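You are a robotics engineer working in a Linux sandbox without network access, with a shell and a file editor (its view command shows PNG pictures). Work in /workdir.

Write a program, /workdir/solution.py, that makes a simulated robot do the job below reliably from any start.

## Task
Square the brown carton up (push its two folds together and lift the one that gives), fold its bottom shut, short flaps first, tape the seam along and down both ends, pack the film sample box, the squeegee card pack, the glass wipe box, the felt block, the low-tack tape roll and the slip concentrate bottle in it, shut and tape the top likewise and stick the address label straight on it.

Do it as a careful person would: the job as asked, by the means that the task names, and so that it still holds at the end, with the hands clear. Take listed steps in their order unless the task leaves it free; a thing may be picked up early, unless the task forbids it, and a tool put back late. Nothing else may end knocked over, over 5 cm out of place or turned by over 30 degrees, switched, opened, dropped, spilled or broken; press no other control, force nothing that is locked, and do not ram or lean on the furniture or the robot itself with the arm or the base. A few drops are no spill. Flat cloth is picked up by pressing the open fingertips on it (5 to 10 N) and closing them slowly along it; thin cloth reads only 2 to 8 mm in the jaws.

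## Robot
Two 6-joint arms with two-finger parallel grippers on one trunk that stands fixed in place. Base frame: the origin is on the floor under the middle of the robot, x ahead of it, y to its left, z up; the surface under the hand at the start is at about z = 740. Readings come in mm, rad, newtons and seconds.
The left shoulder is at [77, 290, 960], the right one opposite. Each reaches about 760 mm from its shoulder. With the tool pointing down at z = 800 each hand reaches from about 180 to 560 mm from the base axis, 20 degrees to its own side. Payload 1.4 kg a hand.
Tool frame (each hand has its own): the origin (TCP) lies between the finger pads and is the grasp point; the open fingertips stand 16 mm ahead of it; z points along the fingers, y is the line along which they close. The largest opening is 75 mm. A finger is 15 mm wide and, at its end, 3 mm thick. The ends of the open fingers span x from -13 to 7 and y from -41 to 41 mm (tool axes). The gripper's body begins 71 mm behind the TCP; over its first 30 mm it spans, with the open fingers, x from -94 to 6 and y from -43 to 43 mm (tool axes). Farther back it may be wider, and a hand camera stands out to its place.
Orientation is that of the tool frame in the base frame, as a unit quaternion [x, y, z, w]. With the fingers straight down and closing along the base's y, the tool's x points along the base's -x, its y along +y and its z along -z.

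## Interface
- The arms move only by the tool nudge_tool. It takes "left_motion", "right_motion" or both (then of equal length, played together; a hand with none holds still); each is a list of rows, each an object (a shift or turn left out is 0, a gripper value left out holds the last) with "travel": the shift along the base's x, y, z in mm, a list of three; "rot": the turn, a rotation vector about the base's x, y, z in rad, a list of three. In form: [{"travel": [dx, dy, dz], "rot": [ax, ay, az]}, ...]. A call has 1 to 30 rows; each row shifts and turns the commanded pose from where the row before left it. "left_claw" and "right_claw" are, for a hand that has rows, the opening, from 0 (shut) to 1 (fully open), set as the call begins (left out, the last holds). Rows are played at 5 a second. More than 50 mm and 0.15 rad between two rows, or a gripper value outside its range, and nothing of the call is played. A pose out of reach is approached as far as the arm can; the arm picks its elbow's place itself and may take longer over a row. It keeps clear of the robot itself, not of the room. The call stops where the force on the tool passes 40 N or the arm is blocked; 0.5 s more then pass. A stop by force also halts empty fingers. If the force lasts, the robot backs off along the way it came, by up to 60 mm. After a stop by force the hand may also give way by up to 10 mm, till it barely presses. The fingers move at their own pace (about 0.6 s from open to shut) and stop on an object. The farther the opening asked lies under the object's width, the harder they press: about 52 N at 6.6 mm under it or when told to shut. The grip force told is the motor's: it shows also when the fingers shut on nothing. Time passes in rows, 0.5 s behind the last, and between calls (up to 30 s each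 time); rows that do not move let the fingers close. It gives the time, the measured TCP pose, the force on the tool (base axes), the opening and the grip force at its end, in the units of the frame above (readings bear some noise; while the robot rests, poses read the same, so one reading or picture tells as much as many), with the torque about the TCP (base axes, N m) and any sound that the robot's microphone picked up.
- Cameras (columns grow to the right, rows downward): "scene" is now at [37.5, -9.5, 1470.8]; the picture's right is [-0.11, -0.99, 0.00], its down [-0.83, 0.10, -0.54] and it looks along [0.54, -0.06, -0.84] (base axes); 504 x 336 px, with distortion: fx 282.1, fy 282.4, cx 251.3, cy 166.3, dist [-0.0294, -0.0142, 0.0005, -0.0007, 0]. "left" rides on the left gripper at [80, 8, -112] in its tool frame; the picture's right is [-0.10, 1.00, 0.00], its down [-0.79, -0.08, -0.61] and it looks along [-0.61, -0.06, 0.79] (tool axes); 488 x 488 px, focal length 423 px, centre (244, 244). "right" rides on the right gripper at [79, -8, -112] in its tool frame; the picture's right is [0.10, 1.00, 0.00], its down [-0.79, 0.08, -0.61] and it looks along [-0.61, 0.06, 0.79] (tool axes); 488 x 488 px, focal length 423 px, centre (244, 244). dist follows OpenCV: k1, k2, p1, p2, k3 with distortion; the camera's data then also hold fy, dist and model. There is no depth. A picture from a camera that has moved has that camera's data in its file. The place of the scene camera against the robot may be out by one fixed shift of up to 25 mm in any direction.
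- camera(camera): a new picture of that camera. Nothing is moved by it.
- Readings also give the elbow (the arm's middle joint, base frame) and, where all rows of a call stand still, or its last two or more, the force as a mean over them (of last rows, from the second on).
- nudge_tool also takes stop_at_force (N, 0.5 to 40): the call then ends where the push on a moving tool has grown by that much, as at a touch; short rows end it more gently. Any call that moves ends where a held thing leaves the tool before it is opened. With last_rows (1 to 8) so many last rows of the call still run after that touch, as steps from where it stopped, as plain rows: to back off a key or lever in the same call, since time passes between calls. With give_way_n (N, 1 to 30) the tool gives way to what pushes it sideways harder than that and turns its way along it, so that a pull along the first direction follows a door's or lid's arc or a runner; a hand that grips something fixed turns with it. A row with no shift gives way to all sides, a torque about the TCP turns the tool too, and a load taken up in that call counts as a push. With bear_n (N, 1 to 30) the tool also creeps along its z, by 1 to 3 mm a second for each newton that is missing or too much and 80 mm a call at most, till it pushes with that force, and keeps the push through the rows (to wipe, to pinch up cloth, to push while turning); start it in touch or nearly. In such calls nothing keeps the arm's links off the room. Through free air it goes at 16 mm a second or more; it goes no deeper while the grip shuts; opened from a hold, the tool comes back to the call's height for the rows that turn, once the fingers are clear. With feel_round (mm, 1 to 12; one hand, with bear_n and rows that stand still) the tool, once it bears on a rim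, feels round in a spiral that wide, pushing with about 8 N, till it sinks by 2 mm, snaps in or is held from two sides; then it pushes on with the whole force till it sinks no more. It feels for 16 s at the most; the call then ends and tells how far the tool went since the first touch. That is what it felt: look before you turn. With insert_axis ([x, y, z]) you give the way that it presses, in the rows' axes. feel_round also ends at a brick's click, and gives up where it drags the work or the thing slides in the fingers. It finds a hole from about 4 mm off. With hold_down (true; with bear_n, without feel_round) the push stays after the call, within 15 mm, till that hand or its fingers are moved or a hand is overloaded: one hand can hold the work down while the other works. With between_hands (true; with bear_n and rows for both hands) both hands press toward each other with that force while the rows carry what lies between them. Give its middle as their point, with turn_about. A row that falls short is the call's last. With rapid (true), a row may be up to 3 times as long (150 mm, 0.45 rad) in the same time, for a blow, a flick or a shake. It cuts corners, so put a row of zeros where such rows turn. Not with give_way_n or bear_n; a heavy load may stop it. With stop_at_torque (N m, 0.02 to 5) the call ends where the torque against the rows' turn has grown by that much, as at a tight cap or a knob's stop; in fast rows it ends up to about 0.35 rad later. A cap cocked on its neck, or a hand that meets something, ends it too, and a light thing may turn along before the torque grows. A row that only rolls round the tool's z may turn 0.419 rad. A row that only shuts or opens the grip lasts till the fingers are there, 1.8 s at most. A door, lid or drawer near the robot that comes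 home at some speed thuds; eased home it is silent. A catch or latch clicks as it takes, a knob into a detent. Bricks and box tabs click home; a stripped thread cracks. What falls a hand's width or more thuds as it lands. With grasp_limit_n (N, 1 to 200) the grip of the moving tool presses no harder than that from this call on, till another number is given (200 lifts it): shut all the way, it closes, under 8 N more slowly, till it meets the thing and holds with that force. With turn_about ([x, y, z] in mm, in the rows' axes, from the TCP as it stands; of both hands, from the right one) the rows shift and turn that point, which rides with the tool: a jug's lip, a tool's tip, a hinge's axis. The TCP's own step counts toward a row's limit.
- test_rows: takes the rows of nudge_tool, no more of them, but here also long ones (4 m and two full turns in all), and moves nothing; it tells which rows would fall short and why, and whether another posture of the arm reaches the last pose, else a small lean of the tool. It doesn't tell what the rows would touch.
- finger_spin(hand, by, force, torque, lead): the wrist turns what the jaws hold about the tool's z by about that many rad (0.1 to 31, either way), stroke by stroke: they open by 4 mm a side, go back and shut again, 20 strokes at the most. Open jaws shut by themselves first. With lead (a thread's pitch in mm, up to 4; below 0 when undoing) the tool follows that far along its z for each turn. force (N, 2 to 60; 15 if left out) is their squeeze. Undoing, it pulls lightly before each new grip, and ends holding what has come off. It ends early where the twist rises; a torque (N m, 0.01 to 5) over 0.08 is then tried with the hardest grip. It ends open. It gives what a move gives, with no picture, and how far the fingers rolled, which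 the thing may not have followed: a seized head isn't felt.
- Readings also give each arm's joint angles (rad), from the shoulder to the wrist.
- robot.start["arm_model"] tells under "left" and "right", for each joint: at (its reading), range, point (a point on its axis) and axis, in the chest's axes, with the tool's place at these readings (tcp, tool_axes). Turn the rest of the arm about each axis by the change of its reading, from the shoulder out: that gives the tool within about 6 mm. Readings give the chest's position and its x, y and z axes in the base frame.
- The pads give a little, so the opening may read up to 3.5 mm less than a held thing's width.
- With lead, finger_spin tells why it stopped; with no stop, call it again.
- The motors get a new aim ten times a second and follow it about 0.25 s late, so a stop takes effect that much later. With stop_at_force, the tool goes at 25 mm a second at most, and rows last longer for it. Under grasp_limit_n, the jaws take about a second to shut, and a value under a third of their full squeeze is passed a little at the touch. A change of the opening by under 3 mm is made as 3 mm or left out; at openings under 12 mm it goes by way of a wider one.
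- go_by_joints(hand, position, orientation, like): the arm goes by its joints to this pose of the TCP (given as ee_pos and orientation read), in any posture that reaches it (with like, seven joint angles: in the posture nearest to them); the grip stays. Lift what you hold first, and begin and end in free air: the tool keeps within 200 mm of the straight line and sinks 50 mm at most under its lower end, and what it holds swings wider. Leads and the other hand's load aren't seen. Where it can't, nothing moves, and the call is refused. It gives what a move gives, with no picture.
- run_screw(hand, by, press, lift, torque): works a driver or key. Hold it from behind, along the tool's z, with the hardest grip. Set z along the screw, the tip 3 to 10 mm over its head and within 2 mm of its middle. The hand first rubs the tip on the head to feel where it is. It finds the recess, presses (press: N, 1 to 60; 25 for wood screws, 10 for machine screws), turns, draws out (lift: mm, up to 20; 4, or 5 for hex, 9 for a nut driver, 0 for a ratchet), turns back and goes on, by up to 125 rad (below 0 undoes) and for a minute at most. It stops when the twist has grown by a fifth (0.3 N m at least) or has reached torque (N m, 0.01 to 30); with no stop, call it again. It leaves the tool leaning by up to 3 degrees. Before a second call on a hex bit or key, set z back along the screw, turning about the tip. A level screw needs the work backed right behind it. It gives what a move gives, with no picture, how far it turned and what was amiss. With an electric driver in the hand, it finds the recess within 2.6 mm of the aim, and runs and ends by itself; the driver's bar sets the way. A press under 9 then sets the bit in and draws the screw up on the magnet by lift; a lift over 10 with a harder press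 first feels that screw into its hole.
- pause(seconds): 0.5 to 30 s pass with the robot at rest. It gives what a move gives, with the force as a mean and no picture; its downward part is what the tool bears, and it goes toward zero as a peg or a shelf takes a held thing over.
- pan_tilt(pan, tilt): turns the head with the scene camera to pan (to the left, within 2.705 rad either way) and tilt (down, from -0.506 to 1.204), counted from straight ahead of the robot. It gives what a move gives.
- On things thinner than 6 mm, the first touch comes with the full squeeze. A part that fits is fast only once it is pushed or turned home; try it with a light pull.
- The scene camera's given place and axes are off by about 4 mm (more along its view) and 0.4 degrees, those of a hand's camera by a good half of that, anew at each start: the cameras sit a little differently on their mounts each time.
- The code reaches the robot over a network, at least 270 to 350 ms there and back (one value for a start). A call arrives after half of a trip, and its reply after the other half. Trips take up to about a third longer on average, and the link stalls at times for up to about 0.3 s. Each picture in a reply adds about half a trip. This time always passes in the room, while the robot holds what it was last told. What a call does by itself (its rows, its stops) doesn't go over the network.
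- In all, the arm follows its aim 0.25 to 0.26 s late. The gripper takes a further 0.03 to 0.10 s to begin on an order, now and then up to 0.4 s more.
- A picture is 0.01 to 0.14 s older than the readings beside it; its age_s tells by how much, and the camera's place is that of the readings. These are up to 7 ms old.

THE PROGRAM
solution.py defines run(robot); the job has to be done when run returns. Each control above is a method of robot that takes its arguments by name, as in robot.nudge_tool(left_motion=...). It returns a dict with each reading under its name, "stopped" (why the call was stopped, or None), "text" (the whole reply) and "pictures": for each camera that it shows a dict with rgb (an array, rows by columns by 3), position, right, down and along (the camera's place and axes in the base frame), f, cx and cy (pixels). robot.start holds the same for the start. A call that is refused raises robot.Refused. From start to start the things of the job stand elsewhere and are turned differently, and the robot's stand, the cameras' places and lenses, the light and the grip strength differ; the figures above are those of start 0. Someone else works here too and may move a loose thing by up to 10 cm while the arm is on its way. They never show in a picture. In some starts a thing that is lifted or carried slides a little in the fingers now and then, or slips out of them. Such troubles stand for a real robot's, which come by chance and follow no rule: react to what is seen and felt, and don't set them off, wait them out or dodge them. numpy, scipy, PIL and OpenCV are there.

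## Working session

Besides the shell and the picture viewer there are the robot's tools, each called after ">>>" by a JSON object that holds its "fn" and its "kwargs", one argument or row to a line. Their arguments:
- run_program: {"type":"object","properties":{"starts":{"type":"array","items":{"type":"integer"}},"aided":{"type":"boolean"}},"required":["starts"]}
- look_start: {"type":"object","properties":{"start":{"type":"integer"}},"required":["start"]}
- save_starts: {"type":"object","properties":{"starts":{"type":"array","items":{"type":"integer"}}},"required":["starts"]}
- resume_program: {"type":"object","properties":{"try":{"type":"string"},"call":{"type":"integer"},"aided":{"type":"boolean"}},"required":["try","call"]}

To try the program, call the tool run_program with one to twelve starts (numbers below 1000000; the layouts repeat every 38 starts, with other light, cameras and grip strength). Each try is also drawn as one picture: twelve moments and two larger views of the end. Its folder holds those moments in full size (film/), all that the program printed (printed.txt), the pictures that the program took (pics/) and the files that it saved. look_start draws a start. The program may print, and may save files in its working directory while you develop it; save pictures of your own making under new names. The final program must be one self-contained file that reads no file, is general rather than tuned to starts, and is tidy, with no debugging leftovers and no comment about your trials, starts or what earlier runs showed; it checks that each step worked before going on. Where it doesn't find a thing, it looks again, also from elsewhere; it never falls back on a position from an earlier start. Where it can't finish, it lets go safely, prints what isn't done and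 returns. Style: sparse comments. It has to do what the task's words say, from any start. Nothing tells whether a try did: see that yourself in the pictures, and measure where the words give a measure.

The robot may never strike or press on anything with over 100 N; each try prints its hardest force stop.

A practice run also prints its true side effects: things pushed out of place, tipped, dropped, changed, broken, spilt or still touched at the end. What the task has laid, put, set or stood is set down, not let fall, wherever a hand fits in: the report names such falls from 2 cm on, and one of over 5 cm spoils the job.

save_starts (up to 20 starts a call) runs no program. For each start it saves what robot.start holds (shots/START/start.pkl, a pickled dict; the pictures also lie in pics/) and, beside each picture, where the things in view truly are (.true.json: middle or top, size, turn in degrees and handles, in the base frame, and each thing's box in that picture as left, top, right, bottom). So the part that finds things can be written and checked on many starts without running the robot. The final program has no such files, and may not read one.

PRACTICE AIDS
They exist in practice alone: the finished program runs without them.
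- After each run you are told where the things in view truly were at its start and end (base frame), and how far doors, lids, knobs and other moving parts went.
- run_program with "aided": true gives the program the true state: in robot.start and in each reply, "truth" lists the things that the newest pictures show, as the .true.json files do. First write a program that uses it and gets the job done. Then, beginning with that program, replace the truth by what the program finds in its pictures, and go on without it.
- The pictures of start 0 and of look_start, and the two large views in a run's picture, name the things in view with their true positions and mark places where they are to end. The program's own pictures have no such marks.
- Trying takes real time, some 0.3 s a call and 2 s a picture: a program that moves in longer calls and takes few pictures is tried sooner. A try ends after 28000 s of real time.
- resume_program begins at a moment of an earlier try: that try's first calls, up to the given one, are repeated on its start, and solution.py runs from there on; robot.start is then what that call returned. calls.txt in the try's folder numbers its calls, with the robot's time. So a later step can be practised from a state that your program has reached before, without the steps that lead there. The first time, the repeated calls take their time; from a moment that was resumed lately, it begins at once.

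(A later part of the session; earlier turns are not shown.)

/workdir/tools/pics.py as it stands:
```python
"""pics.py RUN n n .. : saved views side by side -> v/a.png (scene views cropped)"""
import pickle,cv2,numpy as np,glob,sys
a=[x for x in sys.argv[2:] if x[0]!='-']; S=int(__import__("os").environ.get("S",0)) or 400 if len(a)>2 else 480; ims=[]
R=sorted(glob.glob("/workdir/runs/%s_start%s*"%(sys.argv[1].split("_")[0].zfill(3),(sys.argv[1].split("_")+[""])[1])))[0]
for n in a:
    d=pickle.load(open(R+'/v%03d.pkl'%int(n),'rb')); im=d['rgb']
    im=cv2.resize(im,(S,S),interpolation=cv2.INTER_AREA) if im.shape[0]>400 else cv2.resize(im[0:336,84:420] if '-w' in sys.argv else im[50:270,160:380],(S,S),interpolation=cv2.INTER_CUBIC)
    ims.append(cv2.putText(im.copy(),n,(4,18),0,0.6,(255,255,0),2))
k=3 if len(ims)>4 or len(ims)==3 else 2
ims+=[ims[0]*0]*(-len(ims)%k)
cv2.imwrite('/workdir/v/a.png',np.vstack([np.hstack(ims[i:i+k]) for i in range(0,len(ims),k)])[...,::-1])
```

View /workdir/v/a.png

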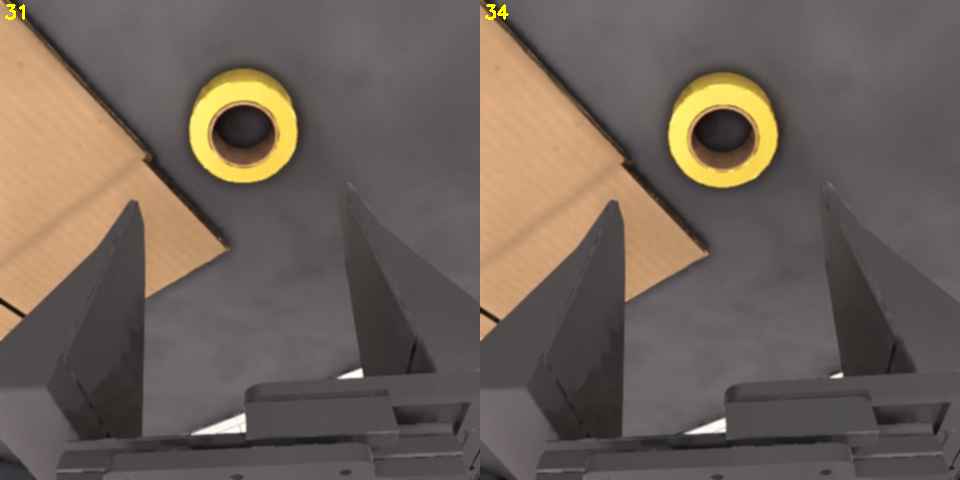

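```bash
cd /workdir && python3 tools/pics.py 071_45 117 118 -w
```

```text
(no output)
```

View /workdir/v/a.png

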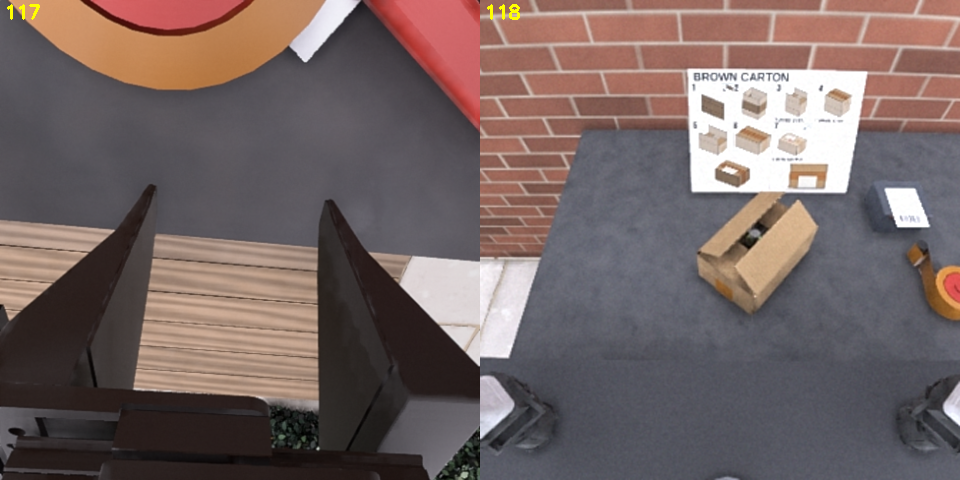

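```bash
cd /workdir && sed -n 128,193p src/sight.py; sed -n 223,234p src/sight.py; sed -n 1,62p src/find.py; sed -n 142,178p src/find.py; grep -n "confirm(\|take_stock\|vantage(" src/*.py | grep -v "^src/dev"
```

```text
    def find_flat(self):
        place = spot_flat(self.look('scene'))
        if place is None:
            raise Trouble('the flat carton is not to be seen')
        self.box = lying(*place)
        self.bot.solids['carton'] = self.box.solids()

    def calibrate(self):
        """Learn how the arms and cameras differ from their readings by viewing the flat carton from many postures."""
        b = self.bot
        self.places = [place_of(self.box.pose)]
        sightings = [(0, 'scene', self.sight_flat('scene', 10))]
        for h in SIDES * 3:
            if sum(name == h for _, name, _ in sightings) >= 7:
                continue
            kept = len(sightings)
            for T in self.varied_poses(h, self.box.pose[:3, 3], 10):
                with contextlib.suppress(Trouble):
                    b.travel(**{h: T})
                    seen = self.sight_flat(h, 70)
                    if seen.good:
                        sightings.append((len(self.places) - 1, h, seen))
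                        if len(sightings) - kept in (1, 3):
                            self.adjust(sightings)
            b.travel(**{h: self.aside(h)})
            self.find_flat()
            first = next(seen for k, name, seen in sightings if name == 'scene' and k == len(self.places) - 1)
            again = self.sight_flat('scene', 10)
            if abs(twist(inv(first.relative) @ again.relative)[[0, 2, 4]] * (1, 1, 150)).max() > 2.0:
                del sightings[kept:]
                self.places.append(place_of(self.box.pose))
                sightings.append((len(self.places) - 1, 'scene', again))
            self.adjust(sightings)
        if min(sum(name == h for _, name, _ in sightings) for h in SIDES) < 5:
            raise Trouble('the hand cameras do not see the carton')
        self.adjust(sightings)
        self.calibrated(sightings) #DEV

    def match(self, view, box, flaps, reach):
        """Fit a guess at the carton to a view: how well it is borne out, whether that is enough, and the carton."""
        own, R = brown(view), box.pose[:3, :3]
        k = int(np.argmax(abs(R[2])))
        R = Rotation.from_rotvec(np.cross(R[:, k] * np.sign(R[2, k]), EZ)).as_matrix() @ R
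        upper = [(wall, end) for wall in RIM for end in END if END[end] * R[2, 2] > 0.5 and end not in self.taped
                 and (wall in LONG or min(box.flaps[w, end] for w in LONG) < rad(35))]

        def model(x):
            return box.moved(pose((x[0], x[1], 0), rot(EZ, x[2]) @ R), x[3], zip(upper, x[4:])).settled()

        def shape(x):
            return model(x).prisms()
        guess = np.r_[box.pose[:2, 3], 0, box.shear, [box.flaps[key] for key in upper]]
        spread = np.r_[reach, reach, 0.005 * reach, 1e-3 if self.taped or box.shear < rad(5) else 0.06, [0.05] * len(upper)]
        starts = [guess + np.r_[0, 0, turn, 0, [0] * len(upper)] for turn in (0, -0.1, 0.1, -0.2, 0.2, -0.35, 0.35)[:3 if reach < 50 else 7]]
        fits = [fit(view, own, shape, guess, spread, (3.0, 1.5), start) for start in [guess] + search(view, own, shape, starts, 1.5 * reach)[:2]]
        x = max((f[0] for f in fits), key=lambda x: support(view, own, shape(x)))
        x[4:] = guess[4:]
        if flaps and upper:
            x[4:] = list(read_flaps(view, own, model(x), upper).values())
        x, share, _ = fit(view, own, shape, np.r_[guess[:3], x[3:]], spread, (2.0, 1.2), x)
        covered, borne = cover(view, own, shape(x)), support(view, own, shape(x))
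        x[4:] = x[4:] if flaps else guess[4:]
        self.surveyed(view, model(x), share, covered, borne) #DEV
        return borne, share > 0.55 and covered > (0.62 if self.taped else 0.8), model(x)

    def mind_carton(self):
        """Have the arms keep off the carton, and on their ways also off all the room that its loose flaps may take."""
        box, end = self.box, self.upper_end()
        self.bot.solids['carton'] = box.solids()
        corner = vec(LENGTH / 2, WIDTH / 2, 0)
        self.bot.shroud = [block(box.pose, -corner, corner + END[end] * (RIM['front'] + FLAP) * EZ)] if end and end not in self.taped else []

    def inspect(self):
        """With the arms out of the way, find the carton and how its upper flaps stand."""
        self.retire()
        self.resurvey([self.box], True)



# ---------------------------------------------------------------- finding things

def brown(view):
    return view.coloured(33, 7, 0.27)


def table_bounds(view):
    """Least and greatest x and y of the plain top in front of the robot."""
    x, y = np.arange(150, 1100, 4.0), np.arange(-800, 801, 4.0)
    pixels = view.project(np.stack(np.meshgrid(x, y, [TABLE], indexing='ij'), -1)[:, :, 0])
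    strange = (sample(view.saturation, pixels) > 0.18) | (abs(np.log(sample(view.light, pixels))) > 0.55)
    seen = sample(view.open, pixels) * view.inside(pixels) + 1e-6
    rows = np.average(strange[:, abs(y) < 480], 1, seen[:, abs(y) < 480]) > 0.8
    near, far = x[rows & (x < 400)].max(initial=185), x[rows & (x > 600)].min(initial=1100)
    columns = np.average(strange[(x > near) & (x < far)], 0, seen[(x > near) & (x < far)]) > 0.88
    return np.array([(near, y[columns & (y < -350)].max(initial=-700)), (far, y[columns & (y > 350)].min(initial=700))])


def over_table(view, bounds, z=TABLE):
    spot = view.on_level(view.pixels(), z)[..., :2]
    return ((spot > bounds[0] + (6, 25)) & (spot < bounds[1] - 25)).all(-1) * view.open


def blobs(mask, least):
    """Pixels of the patches in a mask, the largest first."""
    count, labels, stats, _ = cv2.connectedComponentsWithStats((mask > 0.5).astype(np.uint8))
    order = sorted(range(1, count), key=lambda k: -stats[k, 4])
    return [np.argwhere(labels == k)[:, ::-1] for k in order[:6] if stats[k, 4] >= least]


def oblong(points):
    """Middle, heading of the long side and size of the least rectangle round points on a level."""
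    middle, (a, b), angle = cv2.minAreaRect(points[:, :2].astype(np.float32))
    return vec(*middle, rad(angle + 90 * (b > a))), vec(max(a, b), min(a, b))


def slot_contrast(view, B):
    slots = np.concatenate([np.linspace(*line.corners(), 20) for line in flat_carton(B)[-3:-1]])
    light = sample(view.light, view.project(slots[:, None] + np.arange(-14, 15, 2)[:, None] * B[:3, 0]))
    return float(np.median(1 - light.min(1) / np.median(light, 1)))


def spot_flat(view):
    """Place and heading of the flat carton, or None."""
    own = brown(view)
    solid = cv2.morphologyEx(cv2.morphologyEx(own * view.worktop, cv2.MORPH_CLOSE, np.ones((4, 4))), cv2.MORPH_OPEN, np.ones((15, 15)))

    def shape(x):
        return flat_carton(lying(*x).pose)
    fits = []
    for blob in blobs(solid, 3000)[:2]:
        guess = oblong(view.on_level(blob, TABLE + 10))[0]
        for x in search(view, own, shape, [guess + (0, 0, rad(a)) for a in (0, -6, 6, -14, 14, 90)], 40)[:3]:
            x = max((x, x + (0, 0, math.pi)), key=lambda x: slot_contrast(view, lying(*x).pose))
            fits.append(fit(view, own, shape, x, (15, 15, 0.1), (6, 3, 1.5)))
    x, share, _ = max(fits, key=lambda f: support(view, own, shape(f[0])), default=(None, 0, None))
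    return x if share > 0.6 and cover(view, own, shape(x)) > 0.85 else None


def spot_poster(view, bounds):
def spot_label(view, free, z):
    """The label's frame with x away from the robot, or None."""
    own = paper(view) * free
    for blob in blobs(own, 250):
        guess, size = oblong(view.on_level(blob, z))
        if abs(size - LABEL).max() < 22:
            guess[2] = wrap(guess[2], math.pi)
            return level(*fit(view, own, lambda x: label_shape(level(*x, z)), guess, (10, 10, 0.1), (2, 1.2))[0], z)
    return None


def zoom(view, point):
    """Pixels to the millimetre at a point."""
    return view.focal[0] / norm(view.pose[:3, 3] - point)


def good_colours(view, good, point):
    hue = view.coloured(*good.hue)
    own = np.maximum(hue, view.white() if good.printed else ndimage.binary_fill_holes(hue > 0.5))
    return cv2.morphologyEx(own.astype(np.float32), cv2.MORPH_CLOSE, np.ones((int(3 + 4 * zoom(view, point)),) * 2))


def spot_good(view, good, free):
    """The pose on the table in which a good fits the picture, or None."""
    found = []
    for blob in blobs(view.coloured(*good.hue) * free, 12)[:3]:
        middle = view.on_level(blob, TABLE + good.size[2] / 2).mean(0)
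        own, blur = good_colours(view, good, middle), max(1.2, 1.5 * zoom(view, middle))

        def shape(x):
            return good.shape(level(*x))
        for start in search(view, own, shape, [(*middle[:2], a) for a in np.radians([0] if good.is_round else range(0, 180, 12))], 30)[:2]:
            x, share, _ = fit(view, own, shape, start, (10, 10, 1e-3 if good.is_round else 0.2), (1.8 * blur, blur))
            found.append((share + cover(view, own, shape(x)), level(*x)))
    score, P = max(found, key=lambda f: f[0], default=(0, None))
    view.score = score #DEV
    return P if score > 1.35 else None
src/job.py:26:            self.take_stock()
src/job.py:46:        self.take_stock()
src/job.py:167:        self.take_stock() if self.done else self.retire()
src/label.py:26:        x = self.confirm('right', lambda x: label_shape(level(*x, LABEL_LEVEL)), paper, before, (5, 5, 0.04))
src/label.py:76:        view = self.vantage('left', apply(T @ drooping(), [(x, y, 0) for x in (0, 57) for y in (-38, 38)]), ['load'])
src/pack.py:57:        x = self.confirm(h, lambda x: good.shape(level(*x)), lambda view: good_colours(view, good, good.pose[:3, 3]),
src/plan.py:119:                self.take_stock()
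src/sight.py:205:    def vantage(self, h, points, skip=(), distance=340.0):
src/sight.py:255:    def confirm(self, h, shape, colours, guess, spread):
src/sight.py:267:        self.take_stock()
src/sight.py:270:    def take_stock(self):
src/tape.py:36:        x = self.confirm('right', lambda x: gun_shape(level(*x, GUN_LEVEL)), gun_colours, before, (6, 6, 0.05))
```

```bash
cd /workdir && cat src/pack.py
```

```text
# ---------------------------------------------------------------- packing

class Good:
    """A thing to pack. Its pose is the middle of its underside, x along its long side; its colour begins at the height grey."""

    def __init__(self, name, size, hue, printed, slot, grip, grey=0.0):
        self.name, self.size, self.hue, self.printed = name, vec(*size), hue, printed
        self.slot, self.grip, self.grey = vec(*slot), grip, grey
        self.is_round = size[0] == size[1]
        self.wide = min(size[1] + 22, 75)
        self.pose = None

    def grips(self):
        length, _, height = self.size
        low = itertools.product((0, -10, -20, 20, 32, 42, 48), [0] if length < 80 else [0, -0.25 * length], [max(7, height / 3)])
        return [self.grip, *low] + [(56, 0, 42)] * int(height > 60)

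    def solid(self, P=None):
        half = self.size / 2
        return block(self.pose if P is None else P, (-half[0], -half[1], 0), (half[0], half[1], self.size[2]))

    def shape(self, P):
        radius, height = self.size[0] / 2, self.size[2]
        if not self.is_round:
            return [cuboid(*block(P, (-radius, -self.size[1] / 2, self.grey), (radius, self.size[1] / 2, height)))]
        return [drum(P, radius, 0, height)] if height < 2 * radius else [drum(P, radius, 0, 50), drum(P, 10.5, 50, height)]


def all_goods():
    """In packing order. The slot is on the carton's floor; the grip is lean, place along and height of the fingertips."""
    return [Good('glass wipe box', (70, 48, 28), (180, 16, 0.25), True, (70, 23, 0), (35, -8, 8)),
            Good('low-tack tape roll', (52, 52, 19), (50, 7, 0.35), False, (72, -31, 0), (35, -5, 7)),
            Good('squeegee card pack', (88, 54, 18), (22, 6, 0.4), True, (-18, 20, 0), (8, 30, 6)),
            Good('film sample box', (140, 36, 36), (219, 12, 0.33), True, (-30, -29, 0), (0, 34, 21)),
            Good('felt block', (70, 36, 24), (33, 5, 0.25), False, (-2, -28, 36), (0, 4, 8), grey=16),
            Good('slip concentrate bottle', (34, 34, 71), (95, 20, 0.25), True, (0, 19, 18), (0, 0, 24))]


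def grip_on(lean, along, height):
    return pointed((along, 0, height), leaning(0, rad(lean), math.pi))


def hover(T):
    return shifted(T, 8 * EZ - 62 * T[:3, 2])


class Packing:
    def place_good(self, good, P):
        good.pose = P
        self.bot.solids[good.name] = [good.solid()]

    def find_good(self, good, h):
        """Look at a good from close by; True if it lies about where it was thought to."""
        before = place_of(good.pose)
        x = self.confirm(h, lambda x: good.shape(level(*x)), lambda view: good_colours(view, good, good.pose[:3, 3]),
                         before, (8, 8, 1e-3 if good.is_round else 0.1))
        if x is not None:
            self.place_good(good, level(*x))
        return x is not None and norm((x - before) * (1, 1, 60)) < 15

    def waiting(self):
        return [good for good in self.goods if good.name not in self.done]

    def besides(self, *names):
        return [solid for name, group in self.bot.solids.items() if name not in names for solid in group]

    def best_grip(self, good, kinds=None, G=None):
        """How best to take a good that lies at G with the left hand: a score, its frame for that grip, and the grip."""
        G, best = good.pose if G is None else G, (-100, None, None)
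        outward = heading_of(G[:3, 3] - foot('left')) - heading_of(G[:3, 0])
        turns = outward + np.radians([0, 25, -25, 50, -50, 80, -80]) if good.is_round else (0, math.pi)
        for turn, kind in itertools.product(turns, kinds or good.grips()):
            P = G @ pose(R=rot(EZ, turn))
            T, cost = P @ grip_on(*kind), 0.1 * abs(kind[0]) + 0.05 * abs(kind[1]) + abs(wrap(turn - outward))
            if 14 - cost > best[0] and solve_arm('left', T)[1] > -0.03:
                score = self.bot.merit('left', [T, hover(T), shifted(T, 40 * EZ)], 14, skip=['arm', 'table', good.name], opening=good.wide)
                best = max(best, (score - cost, P, kind), key=rating)
        return best

    def take(self, good, P, kind):
        """Grasp and lift a good; False if it has been moved meanwhile or is not in the fingers."""
        b, grip = self.bot, grip_on(*kind)
        self.alone('left', hover(P @ grip), claw={'left': good.wide})
        b.settle('left', within=2)
        before = good.pose
        if not self.find_good(good, 'left'):
            return False
        T = good.pose @ inv(before) @ P @ grip
        b.move(left=shifted(T, (good.size[2] + 8 - kind[2]) * EZ), speed=80)
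        b.settle('left', within=2, tries=2)
        stop = b.move(left=T, speed=50)
        if not stop and norm(b.error('left')) < 9:
            b.settle('left', within=2.5, tries=1)
            b.move(claw={'left': 0}, rest=4, grasp_limit_n=25)
        self.note('gripped w%.1f' % b.width('left')) #DEV
        if abs(b.width('left') - good.size[1] + 1.5) > 5:
            b.move(claw={'left': good.wide}, rest=2)
            b.move(left=[shifted(T, (good.size[2] + 8 - kind[2]) * EZ), hover(T)], speed=90)
            return False
        del b.solids[good.name]
        b.arm['left'].grasp(0.6, np.zeros(3), beads([good.solid(inv(grip))], 18), good.wide)
        b.move(left=shifted(T, 40 * EZ), speed=90)
        return True

    def let_go(self, good, P):
        self.bot.arm['left'].release()
        self.bot.move(claw={'left': good.size[1] + 8}, rest=2)
        self.place_good(good, P)

    def access(self, good):
        """Balls that fill the room which the hand needs at a good."""
        with self.supposing(self.box, [other.name for other in self.goods]):
            _, P, kind = self.best_grip(good)
        hand = hand_balls('left', good.wide)
        return np.zeros((0, 4)) if P is None else np.c_[apply(P @ grip_on(*kind), hand[:, :3]), hand[:, 3]]

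    def free_spots(self, good):
        """Places on the table for a good, out of the carton's way and if possible out of the way to the other goods."""
        others = self.besides(good.name)
        needed = np.concatenate([self.zone] + [self.access(other) for other in self.waiting() if other is not good])
        for reach, bearing, turn in itertools.product(range(270, 640, 30), range(-27, 75, 6), (0, 30, -30)):
            P = pose(foot('left') + reach * rot(EZ, rad(bearing)) @ EX, rot(EZ, rad(bearing + turn)))
            solid = good.solid(P)
            points = beads([solid], 18)[:, :3]
            room = min(distances(points, others).min() - 28, self.on_table(points), 20)
            if room > 0 and self.off_work([solid]) > 6:
                hindrance = np.clip(8 - (distances(needed[:, :3], [solid]) - needed[:, 3]).min(), 0, 25)
                yield room - 0.6 * hindrance - 0.05 * abs(turn), P

    def lane(self, good, aside):
        """Places on the table along which a good can slide to where the left hand can take it, or else just aside."""
        start, origin = good.pose[:3, 3], np.array((20, 12))
        grid = start + 20.0 * np.stack(np.meshgrid(np.arange(-20, 12), np.arange(-12, 32), [0], indexing='ij'), -1)[:, :, 0]
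        body = grid[:, :, None] + beads([good.solid()], 20)[:, :3] - start
        room = distances(body, self.besides(good.name)).min(-1) - 10
        fixed = distances(body, self.besides(*[other.name for other in self.goods])).min(-1) - 10
        reach = [np.linalg.norm(grid - foot(h), axis=-1) for h in SIDES]
        edge = np.minimum(body[..., :2] - self.bounds[0], self.bounds[1] - body[..., :2]).min((-1, -2))
        toll = 1 + np.clip(25 - room, 0, 40) ** 2 / 60 + 30 * (np.minimum(*reach) > 725)
        toll[(fixed < min(5, fixed[tuple(origin)] - 1)) | (edge < min(15, edge[tuple(origin)] - 1))] = 1e4
        cost, steps = np.full(toll.shape, 1e4), np.hypot(*np.mgrid[-1:2, -1:2])
        cost[tuple(origin)] = 0
        for _ in range(70):
            cost = np.minimum(cost, ndimage.grey_erosion(cost, structure=-steps, mode='nearest') + toll)
        ends = (reach[0] < 680) & (grid[..., 1] > self.pack_spot[1] + 110) if aside else reach[0] < 620
        for cell in sorted(np.argwhere(ends & (cost < 1e4) & (cost > 4) & (room > 12)), key=lambda cell: cost[tuple(cell)])[:200]:
            G = shifted(good.pose, grid[tuple(cell)] - start)
            if self.off_work([good.solid(G)]) > 12 if aside else all(self.best_grip(good, G=shifted(G, k * EX))[0] > 3 for k in (15, 0)):
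                cost, cells = np.pad(cost, 1, constant_values=1e5), []
                while (cell != origin).any():
                    cells.insert(0, grid[tuple(cell)])
                    cell = cell + np.unravel_index(np.argmin(cost[cell[0]:cell[0] + 3, cell[1]:cell[1] + 3] + steps), (3, 3)) - 1
                return cells
        return []

    def drags(self, good, aside=False):
        """Ways to draw a good along its lane with a fingertip on its top; they lose a point for each place left out."""
        b, lane = self.bot, self.lane(good, aside) if good.size[2] < good.size[0] else []
        for h, lean, roll, veer in itertools.product(SIDES, (35, 48, 60, 15), (180, 120, -120), (0, 20, -20)) if lane else []:
            onward = unit(lane[min(2, len(lane) - 1)] - good.pose[:3, 3])
            top = (good.size[2] + 3) * EZ - onward * (19 if good.is_round else 0.2 * good.size[1])
            T, *path = (pointed(spot + top, leaning(heading_of(spot - foot(h)) + rad(veer), rad(lean), rad(roll))) for spot in [good.pose[:3, 3], *lane])
            if b.merit(h, [T, shifted(T, 35 * EZ)], skip=['arm', good.name], opening=0) > 2:
                path = list(itertools.takewhile(lambda U: b.merit(h, [U], skip=['arm', good.name], opening=0) > 0, path))
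                if path:
                    yield len(path) - len(lane) - 3 * (h == 'right') - 0.01 * (abs(lean - 35) + abs(veer)), h, lean, roll, T, path

    def drag(self, good, aside=False):
        b = self.bot
        h, _, _, T, path = self.choose(self.drags(good, aside), 'reach the ' + good.name, -40)
        self.alone(h, shifted(T, 35 * EZ), claw={h: 0})
        before = good.pose[:3, 3]
        if not self.find_good(good, h):
            return
        off = good.pose[:3, 3] - before
        b.move(**{h: shifted(T, off + 12 * EZ)}, speed=60)
        b.settle(h)
        b.move(**{h: shifted(T, off)}, speed=30)
        b.move(press={h: -4.5 * EZ}, least=3)
        for k in range(0, len(path), 3):
            stop = b.move(**{h: [shifted(U, off * 0.7 ** (k + i)) for i, U in enumerate(path[k:k + 3])]}, speed=50)
            self.note('dragged') #DEV
            if stop or b.error(h)[2] < -12 or norm(b.error(h)) > 25:
                break
        self.place_good(good, shifted(good.pose, (b.at(h)[:3, 3] - T[:3, 3] - off) * (1, 1, 0)))
        b.move(press={h: np.zeros(3)}, least=2)
        b.move(**{h: shifted(b.aim(h), 35 * EZ)}, speed=80)
        self.find_good(good, h)

    def obstacle(self, good):
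        """Another good that can be taken and without which this one could be."""
        for other in self.waiting():
            with self.supposing(self.box, [other.name]):
                if self.best_grip(good)[0] > 0 and self.best_grip(other)[0] > -6:
                    return other
        return None

    def shift_good(self, good, ready):
        """One step towards having a good on a free spot; ready is how much it counts that it lies well for packing."""
        b = self.bot
        score, P, kind = self.best_grip(good)
        if score < -6:
            other = self.obstacle(good)
            return self.shift_good(other, 15) if other else self.drag(good)
        grip = grip_on(*kind)

        def rated(bound, Q):
            room = b.merit('left', [Q @ grip, hover(Q @ grip)], skip=['arm', 'table', good.name], opening=good.wide)
            return -100 if room < 2 else bound + 0.5 * min(room - 15, 0) - ready * (self.best_grip(good, [good.grip], Q)[0] < 2)
        spots = [(room - ready * (solve_arm('left', Q @ grip_on(*good.grip))[1] < 0.05) + 5e-4 * good.grip[0] * norm(Q[:3, 3] - foot('left')), Q)
                 for room, Q in self.free_spots(good) if solve_arm('left', Q @ grip)[1] > 0.05]
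        Q, = self.choose([lazy_best(spots, rated)], 'put the %s down' % good.name, -50)
        if self.take(good, P, kind):
            b.travel(left=shifted(Q @ grip, 40 * EZ))
            b.move(left=shifted(Q @ grip, 12 * EZ), speed=80)
            b.settle('left', within=2, tries=1)
            b.move(left=Q @ grip, speed=30)
            self.let_go(good, Q)
            b.move(left=hover(Q @ grip), speed=100)

    def floor(self):
        """Frame on the carton's floor, x along it and away from the left shoulder."""
        B = self.box.pose
        x = B[:3, 0] * np.sign(B[:3, 0] @ (B[:3, 3] - foot('left')))
        return pose(apply(B, (0, 0, -RIM['left'])), np.column_stack([x, np.cross(EZ, x), EZ]))

    def way_in(self, good, K):
        """Tool poses from above the flaps down to the good's slot, each with the most room."""
        b = self.bot
        lean, along, height = good.grip
        spot = good.slot + (along, 0, height)
        cant = rot(EX, math.asin(np.sign(spot[1]) * max(0, abs(spot[1]) + good.size[1] / 2 - 42) / 80))
        path = [K @ pointed(spot + 3 * EZ, cant @ leaning(0, rad(lean), math.pi))]
        while apply(path[0], b.arm['left'].holds[:, :3])[:, 2].min() < TABLE + 205:
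            def options():
                for dx, dy, tilt in itertools.product((0, -4, 4, -9, 9), (0, -0.25 * spot[1] * (len(path) > 2)), (0, -3, 3, 7)):
                    if len(path) > 1 or not tilt:
                        T = K @ pointed(spot + (dx, dy, 22), cant @ leaning(0, rad(lean + tilt), math.pi))
                        score = b.merit('left', [T], 18, skip=['arm', *[g.name for g in self.goods]], opening=good.size[1] + 8)
                        yield score - 0.05 * (abs(dx) + abs(tilt)), vec(dx, dy, 22), tilt, T
            score, step, tilt, T = max(options(), key=rating)
            spot, lean = spot + step, lean + tilt
            path.insert(0, T)
        return path

    def pack(self, good):
        b = self.bot
        for _ in range(10):
            self.bring(self.pack_spot, 40)
            self.zone = beads(self.box.solids(), 30)
            score, P, kind = self.best_grip(good, [good.grip])
            if score < -3:
                self.shift_good(good, 100)
            elif self.take(good, P, kind):
                break
        else:
            raise Trouble('could not take the ' + good.name)
        self.survey()
        K = self.floor()
        path = self.way_in(good, K)
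        b.travel(left=path[0])
        self.shot('carried', 'left') #DEV
        if self.stirred():
            raise Trouble('the carton has been moved')
        b.move(left=path[1:3], speed=60)
        b.settle('left', within=2)
        b.move(left=path[3:-2], speed=45)
        b.settle('left', within=2.5, tries=1)
        b.move(left=path[-2:], speed=30)
        self.note('in') #DEV
        self.let_go(good, K @ pose(good.slot))
        b.move(left=path[-2::-1], speed=80)
        self.survey()
```

```bash
cd /workdir && cat src/cam.py | sed -n 1,87p; sed -n 58,100p src/sight.py; cat src/label.py
```

```text
# ---------------------------------------------------------------- pictures

def sample(image, pixels):
    m = np.asarray(pixels, np.float32).reshape(-1, 1, 2)
    out = [cv2.remap(image, m[i:i + 30000], None, cv2.INTER_LINEAR, borderMode=cv2.BORDER_REPLICATE) for i in range(0, len(m), 30000)]
    return np.concatenate(out).reshape(np.shape(pixels)[:-1] + image.shape[2:])


def ramp(x, zero, one):
    return np.clip((x - zero) / (one - zero), 0, 1)


class View:
    """A picture with its camera's lens and pose (x right, y down, z along), and colours relative to the table's."""

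    def __init__(self, picture):
        self.rgb = np.asarray(picture['rgb'], np.float32)
        x, z = unit(picture['right']), unit(picture['along'])
        x = unit(x - z * (x @ z))
        self.pose = pose(picture['position'], np.column_stack([x, np.cross(z, x), z]))
        self.focal = vec(picture['f'], picture.get('fy', picture['f']))
        self.centre = vec(picture['cx'], picture['cy'])
        self.dist = np.asarray(picture.get('dist', np.zeros(5)), float)
        self.size = vec(self.rgb.shape[1], self.rgb.shape[0])
        self.open, self.worktop = np.ones((2, *self.rgb.shape[:2]), np.float32)
        self.balanced = (self.rgb + 2) / self.grey()
        self.hue, self.saturation, self.light = cv2.split(cv2.cvtColor(cv2.GaussianBlur(self.balanced, (0, 0), 0.7), cv2.COLOR_RGB2HSV))

    def grey(self):
        pixels = self.pixels()[::4, ::4].reshape(-1, 2)
        colours = cv2.blur(self.rgb, (3, 3))[::4, ::4].reshape(-1, 3) + 2
        plain = (colours.min(1) > 0.7 * colours.max(1)) & (colours.max(1) < 170)
        plain &= (abs(self.on_level(pixels, TABLE)[:, :2] - (520, 0)) < (330, 620)).all(1)
        return np.median(colours[plain], 0) if plain.sum() > 100 else np.full(3, 64, np.float32)

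    def pixels(self):
        return np.stack(np.meshgrid(np.arange(self.size[0]), np.arange(self.size[1])), -1)

    def coloured(self, hue, width, saturation):
        glare = ramp(cv2.blur(self.rgb, (3, 3)).max(-1), 235, 252)
        off = abs(wrap(self.hue - hue - 7 * glare * (hue < 60), 360)) - 7 * glare
        return ramp(off, 1.4 * width, width) * ramp(self.saturation * (1 + 0.3 * glare), 0.7 * saturation, saturation) * ramp(self.light, 0.25, 0.45)

    def white(self):
        return ramp(self.light, 1.45, 1.9) * ramp(self.saturation, 0.32, 0.22)

    def bend(self, u):
        k1, k2, p1, p2, k3 = self.dist
        x, y = u[..., 0], u[..., 1]
        r = np.minimum(x * x + y * y, 2.0)
        return np.stack([x * k + 2 * p1 * x * y + p2 * (r + 2 * x * x), y * k + p1 * (r + 2 * y * y) + 2 * p2 * x * y], -1)

    def project(self, points, camera=None):
        c = apply(inv(self.pose if camera is None else camera), points)
        return self.bend(c[..., :2] / np.maximum(c[..., 2:], 1.0)) * self.focal + self.centre

    def rays(self, pixels):
        d = (np.asarray(pixels, float) - self.centre) / self.focal
        u = d.copy()
        for _ in range(8 * self.dist.any()):
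            u += d - self.bend(u)
        return np.concatenate([u, np.ones_like(u[..., :1])], -1) @ self.pose[:3, :3].T

    def on_level(self, pixels, z):
        d = self.rays(pixels)
        return self.pose[:3, 3] + d * ((z - self.pose[2, 3]) / np.minimum(d[..., 2:], -1e-6))

    def inside(self, pixels, border=2):
        return ((pixels >= border) & (pixels <= self.size - 1 - border)).all(-1)

    def paint(self, clouds, grow=0):
        """Where in the picture the convex hulls of these sets of points lie."""
        mask = np.zeros(self.rgb.shape[:2], np.uint8)
        for points in clouds:
            corners = np.round(8 * np.clip(self.project(points), -3000, 3000)).astype(np.int32)
            cv2.fillConvexPoly(mask, cv2.convexHull(corners), 1, shift=3)
        return cv2.dilate(mask, np.ones((2 * grow + 1,) * 2, np.uint8)).astype(np.float32)

    def hide_balls(self, centres, radii):
        depth = apply(inv(self.pose), centres)[:, 2]
        for c, z, r, p in zip(centres, depth, radii, self.project(centres)):
            if z > r + 20 and self.inside(p, -150):
                slant = norm(c - self.pose[:3, 3]) / z
                cv2.circle(self.open, tuple(int(a) for a in p), int(r * slant * self.focal[0] / z + 1), 0, -1)
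        view.given = view.pose
        if name in SIDES:
            view.pose = b.at(name) @ inv(b.reading(name)) @ view.given @ small(b.arm[name].skew[16:])
            view.open *= 1 - view.paint([apply(b.at(name), cloud) for cloud in finger_clouds(b.width(name))], 7)
        else:
            view.pose = scene_pose(view.given, self.scene_error)
        for h in SIDES:
            if h != name:
                centres, radii = b.arm[h].balls(b.posture(h, b.at(h)), skip=skip)
                view.hide_balls(centres[0], radii + 12)
        if self.bounds is not None:
            view.worktop = over_table(view, self.bounds)
        self.saw(name, view) #DEV
        return view

    def sight_flat(self, name, reach):
        b, view = self.bot, self.look(name)
        seen = Sighting(view, self.box.pose, reach)
        if name in SIDES:
            reading, way = b.reading(name), b.arm[name].way
            seen.camera = lambda skew: b.arm[name].true(reading, skew, way) @ inv(reading) @ view.given @ small(skew[16:])
        else:
            seen.camera = lambda error: scene_pose(view.given, error)
            if not seen.good:
                raise Trouble('the flat carton is not to be seen clearly')
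        return seen

    def adjust(self, sightings):
        """Find the errors of the arms and cameras, and the carton's places, that explain all the sightings."""
        b, n = self.bot, len(SKEW_SPREAD)
        parts = {'left': slice(0, n), 'right': slice(n, 2 * n), 'scene': slice(2 * n, 2 * n + 6)}
        places = 1 + max(k for k, _, _ in sightings)
        x = np.r_[b.arm['left'].skew, b.arm['right'].skew, self.scene_error, np.ravel(self.places)]
        spread = np.r_[SKEW_SPREAD, SKEW_SPREAD, SCENE_SPREAD, (200, 200, 2) * places]
        prior = np.r_[SKEW_USUAL, SKEW_USUAL, np.zeros(6), x[2 * n + 6:]]
        for _ in range(3):
            normal, pull = np.diag(spread ** -2), (prior - x) / spread ** 2
            for k, name, seen in sightings:
                own = np.r_[np.arange(len(x))[parts[name]], 2 * n + 6 + 3 * k + np.arange(3)]
                miss, J = slopes(lambda y: seen.miss(seen.camera(y[:-3]), lying(*y[-3:]).pose), x[own], 1e-4 * spread[own])
                trust = 1 / (1 + miss @ miss / 40) if sum(other == name for _, other, _ in sightings) > 4 else 1
                normal[np.ix_(own, own)] += trust * J.T @ J
                pull[own] -= trust * J.T @ miss


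# ---------------------------------------------------------------- labelling

LABEL, LABEL_LEVEL, BITE = vec(114, 76), TABLE + 75.5, 15.0
BITTEN = pose((BITE - LABEL[0] / 2, 0, 0))


def drooping(along=0.0, across=0.0, turn=0.0, droop=rad(12)):
    """The label in the tool's frame as it hangs from the fingers."""
    return inv(label_grip(0)) @ BITTEN @ pose((along, across, 0), rot(EY, droop) @ rot(EZ, turn)) @ inv(BITTEN)


def label_grip(pitch):
    """The tool in the label's frame (x from its free end to its rear), fingers above and below it."""
    return BITTEN @ pointed((0, 0, 0), leaning(0, rad(90 - pitch), math.pi / 2))


class Labelling:
    def label_lies(self, L):
        self.label = L
        self.bot.solids['feeder'] = [block(L, (-33, -60, -75), (85, 60, 0))]

    def find_label(self):
        before = place_of(self.label)
        x = self.confirm('right', lambda x: label_shape(level(*x, LABEL_LEVEL)), paper, before, (5, 5, 0.04))
        if x is not None:
            self.label_lies(level(*x, LABEL_LEVEL))
        return x is not None and norm((x - before) * (1, 1, 100)) < 12

    def label_takes(self):
        for pitch in (22, 30, 36):
            T = self.label @ label_grip(pitch)
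            poses = [T, T @ pose((0, 0, -45)), shifted(T, 85 * EZ - 50 * self.label[:3, 0])]
            yield self.bot.merit('right', poses, skip=['arm', 'fingers'], opening=26) - 0.3 * abs(pitch - 30), pitch

    def label_goals(self):
        """Places along the seam, as seen from the carton, where the label can be laid."""
        for side, turn in itertools.product((1, -1), (0, math.pi)):
            goal = self.seam('top') @ pose((0, side * 29, 0), rot(EZ, turn))
            T = shifted(goal @ label_grip(35), 3 * EZ)
            poses = [T, T @ pose((0, 0, -40)), shifted(T, 80 * EZ)]
            yield self.bot.merit('right', poses, skip=['arm', 'fingers', 'load'], opening=12) + 8 + side, inv(self.box.pose) @ goal

    def label_stations(self):
        here = place_of(self.box.pose)
        for spot in [here] + [vec(x, y, rad(a)) for x in (410, 440, 470) for y in (-70, -40, -10, 20) for a in (150, 162)]:
            change = np.r_[spot[:2] - here[:2], wrap(spot[2] - here[2], math.pi)]
            with self.supposing(self.box.moved(shifted(turned(self.box.pose, EZ, change[2]), (*change[:2], 0)))):
                score = min(*[max(o[0] for o in ways) for ways in (self.label_takes(), self.label_goals())], self.standing_room(self.box, 20), 18)
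            yield score - 0.03 * norm(change * (1, 1, 150)), spot

    def take_label(self):
        """Pinch the label's free end and peel it off the feeder."""
        b = self.bot
        grip = label_grip(*self.choose(self.label_takes(), 'take the label', -8))
        self.alone('right', self.label @ grip @ pose((0, 0, -45)), claw={'right': 26})
        b.settle('right')
        if not self.find_label():
            return
        T, along = self.label @ grip, self.label[:3, 0]
        b.move(right=shifted(T, -22 * along), speed=50)
        b.settle('right')
        b.move(right=T, speed=40)
        b.move(claw={'right': 0}, rest=4)
        b.move(right=[shifted(T, up * EZ - back * along) for back, up in ((3, 12), (12, 30), (30, 55), (50, 85))], speed=25)
        b.arm['right'].holds = beads([block(drooping(), (-30, -38, -4), (57, 38, 4))], 20)

    def held_label(self):
        """Look at the label in the fingers and at the carton under it; gives the label's shift and turn in them, or None."""
        T = self.bot.at('right')

        def shape(x):
            return label_shape(T @ drooping(*x))
        guess = vec(0, 0, 0, rad(12))
        view = self.vantage('left', apply(T @ drooping(), [(x, y, 0) for x in (0, 57) for y in (-38, 38)]), ['load'])
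        own = cv2.morphologyEx(view.white(), cv2.MORPH_CLOSE, np.ones((11, 11)))
        starts = [guess + (0, across, turn, 0) for across in (0, -10, 10) for turn in (0, -0.15, 0.15, -0.3, 0.3)]
        x, share, _ = fit(view, own, shape, guess, (8, 8, 0.15, 0.12), (8, 4, 2), max(starts, key=lambda x: cover(view, own, shape(x))))
        found = cover(view, own, shape(x)) > 0.6
        print('   held label v%d' % self.shots, x * (1, 1, 57, 57), share, cover(view, own, shape(x))) #DEV
        view.open *= 1 - view.paint(corners_of(shape(x)), 4)
        self.survey(reach=60, view=view)
        return inv(drooping(droop=0)) @ drooping(*x[:3], 0) if found else None

    def stick_label(self):
        """Lay the label in the fingers on the carton, its far end first."""
        b = self.bot
        spot, = self.choose(self.label_goals(), 'lay the label', -8)
        goal = self.box.pose @ spot

        def lowered(height):
            return shifted(goal @ label_grip(32), (height + 3) * EZ + 0.56 * height ** 2 / (LABEL[0] - BITE) * goal[:3, 0])
        self.alone('right', lowered(85))
        b.settle('right')
        slip = self.held_label()
        if slip is None:
            return b.arm['right'].release()
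        goal = self.box.pose @ spot @ inv(slip)
        self.together(left=self.aside('left'), right=lowered(85))
        if self.stirred(15):
            return None
        b.settle('right')
        b.arm['right'].release()
        b.move(right=[lowered(z) for z in (70, 52, 35, 20, 8, 3)], speed=25, rest=3)
        b.move(right=lowered(6), claw={'right': 12}, rest=4)
        b.move(right=shifted(lowered(6), -32 * goal[:3, 0]), speed=20)
        return b.move(right=shifted(lowered(6), 45 * EZ - 45 * goal[:3, 0]), speed=80)

    def laid_label(self):
        """Where the label lies on the carton, or None."""
        self.retire()
        self.resurvey([self.box])
        view, S = self.look('scene'), self.seam('top')
        return spot_label(view, view.paint([apply(S, [(x, y, 0) for x in (-125, 125) for y in (-90, 90)])]), S[2, 3])

    def dab_label(self, L):
        b = self.bot

        def options():
            for h, veer, lean, roll in itertools.product(SIDES, (0, 180), (10, 25, 40), (180, 0)):
                R = leaning(rad(veer), rad(lean), rad(roll))
                poses = [L @ pointed((x, 0, z), R) for x in (-50, 50) for z in (0, 35)]
                yield b.merit(h, poses, skip=['arm', 'fingers'], opening=38) - 0.1 * lean, h, veer, lean, R
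        h, _, _, R = self.choose(options(), 'press the label on')
        self.alone(h, L @ pointed((50, 0, 35), R), claw={h: 38})
        if self.stirred(15):
            return False
        for x in np.linspace(50, -50, 8):
            b.move(**{h: L @ pointed((x, 0, 12), R)}, speed=60, least=2)
            b.move(**{h: L @ pointed((x, 0, 0), R)}, press={h: -7 * EZ}, least=3, rest=1)
            b.move(**{h: L @ pointed((x, 0, 12), R)}, press={h: np.zeros(3)}, least=2)
        b.move(**{h: L @ pointed((-50, 0, 45), R)})
        return True

    def put_label(self):
        for _ in range(8):
            if len(self.bot.arm['right'].holds):
                self.stick_label()
                continue
            L = self.laid_label()
            if L is None:
                self.bring(*self.choose(self.label_stations(), 'label the carton', -8), 14)
                self.take_label()
            elif self.dab_label(L):
                askew = abs(deg(wrap(heading_of(L[:3, 0]) - heading_of(self.box.pose[:3, 0]), math.pi)))
                print('   label at', apply(inv(self.seam('top')), L[:3, 3]), askew) #DEV
                if askew > 8:
                    print('The label is %.0f degrees askew.' % askew)
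                return
        raise Trouble('the label is not on the carton')
```

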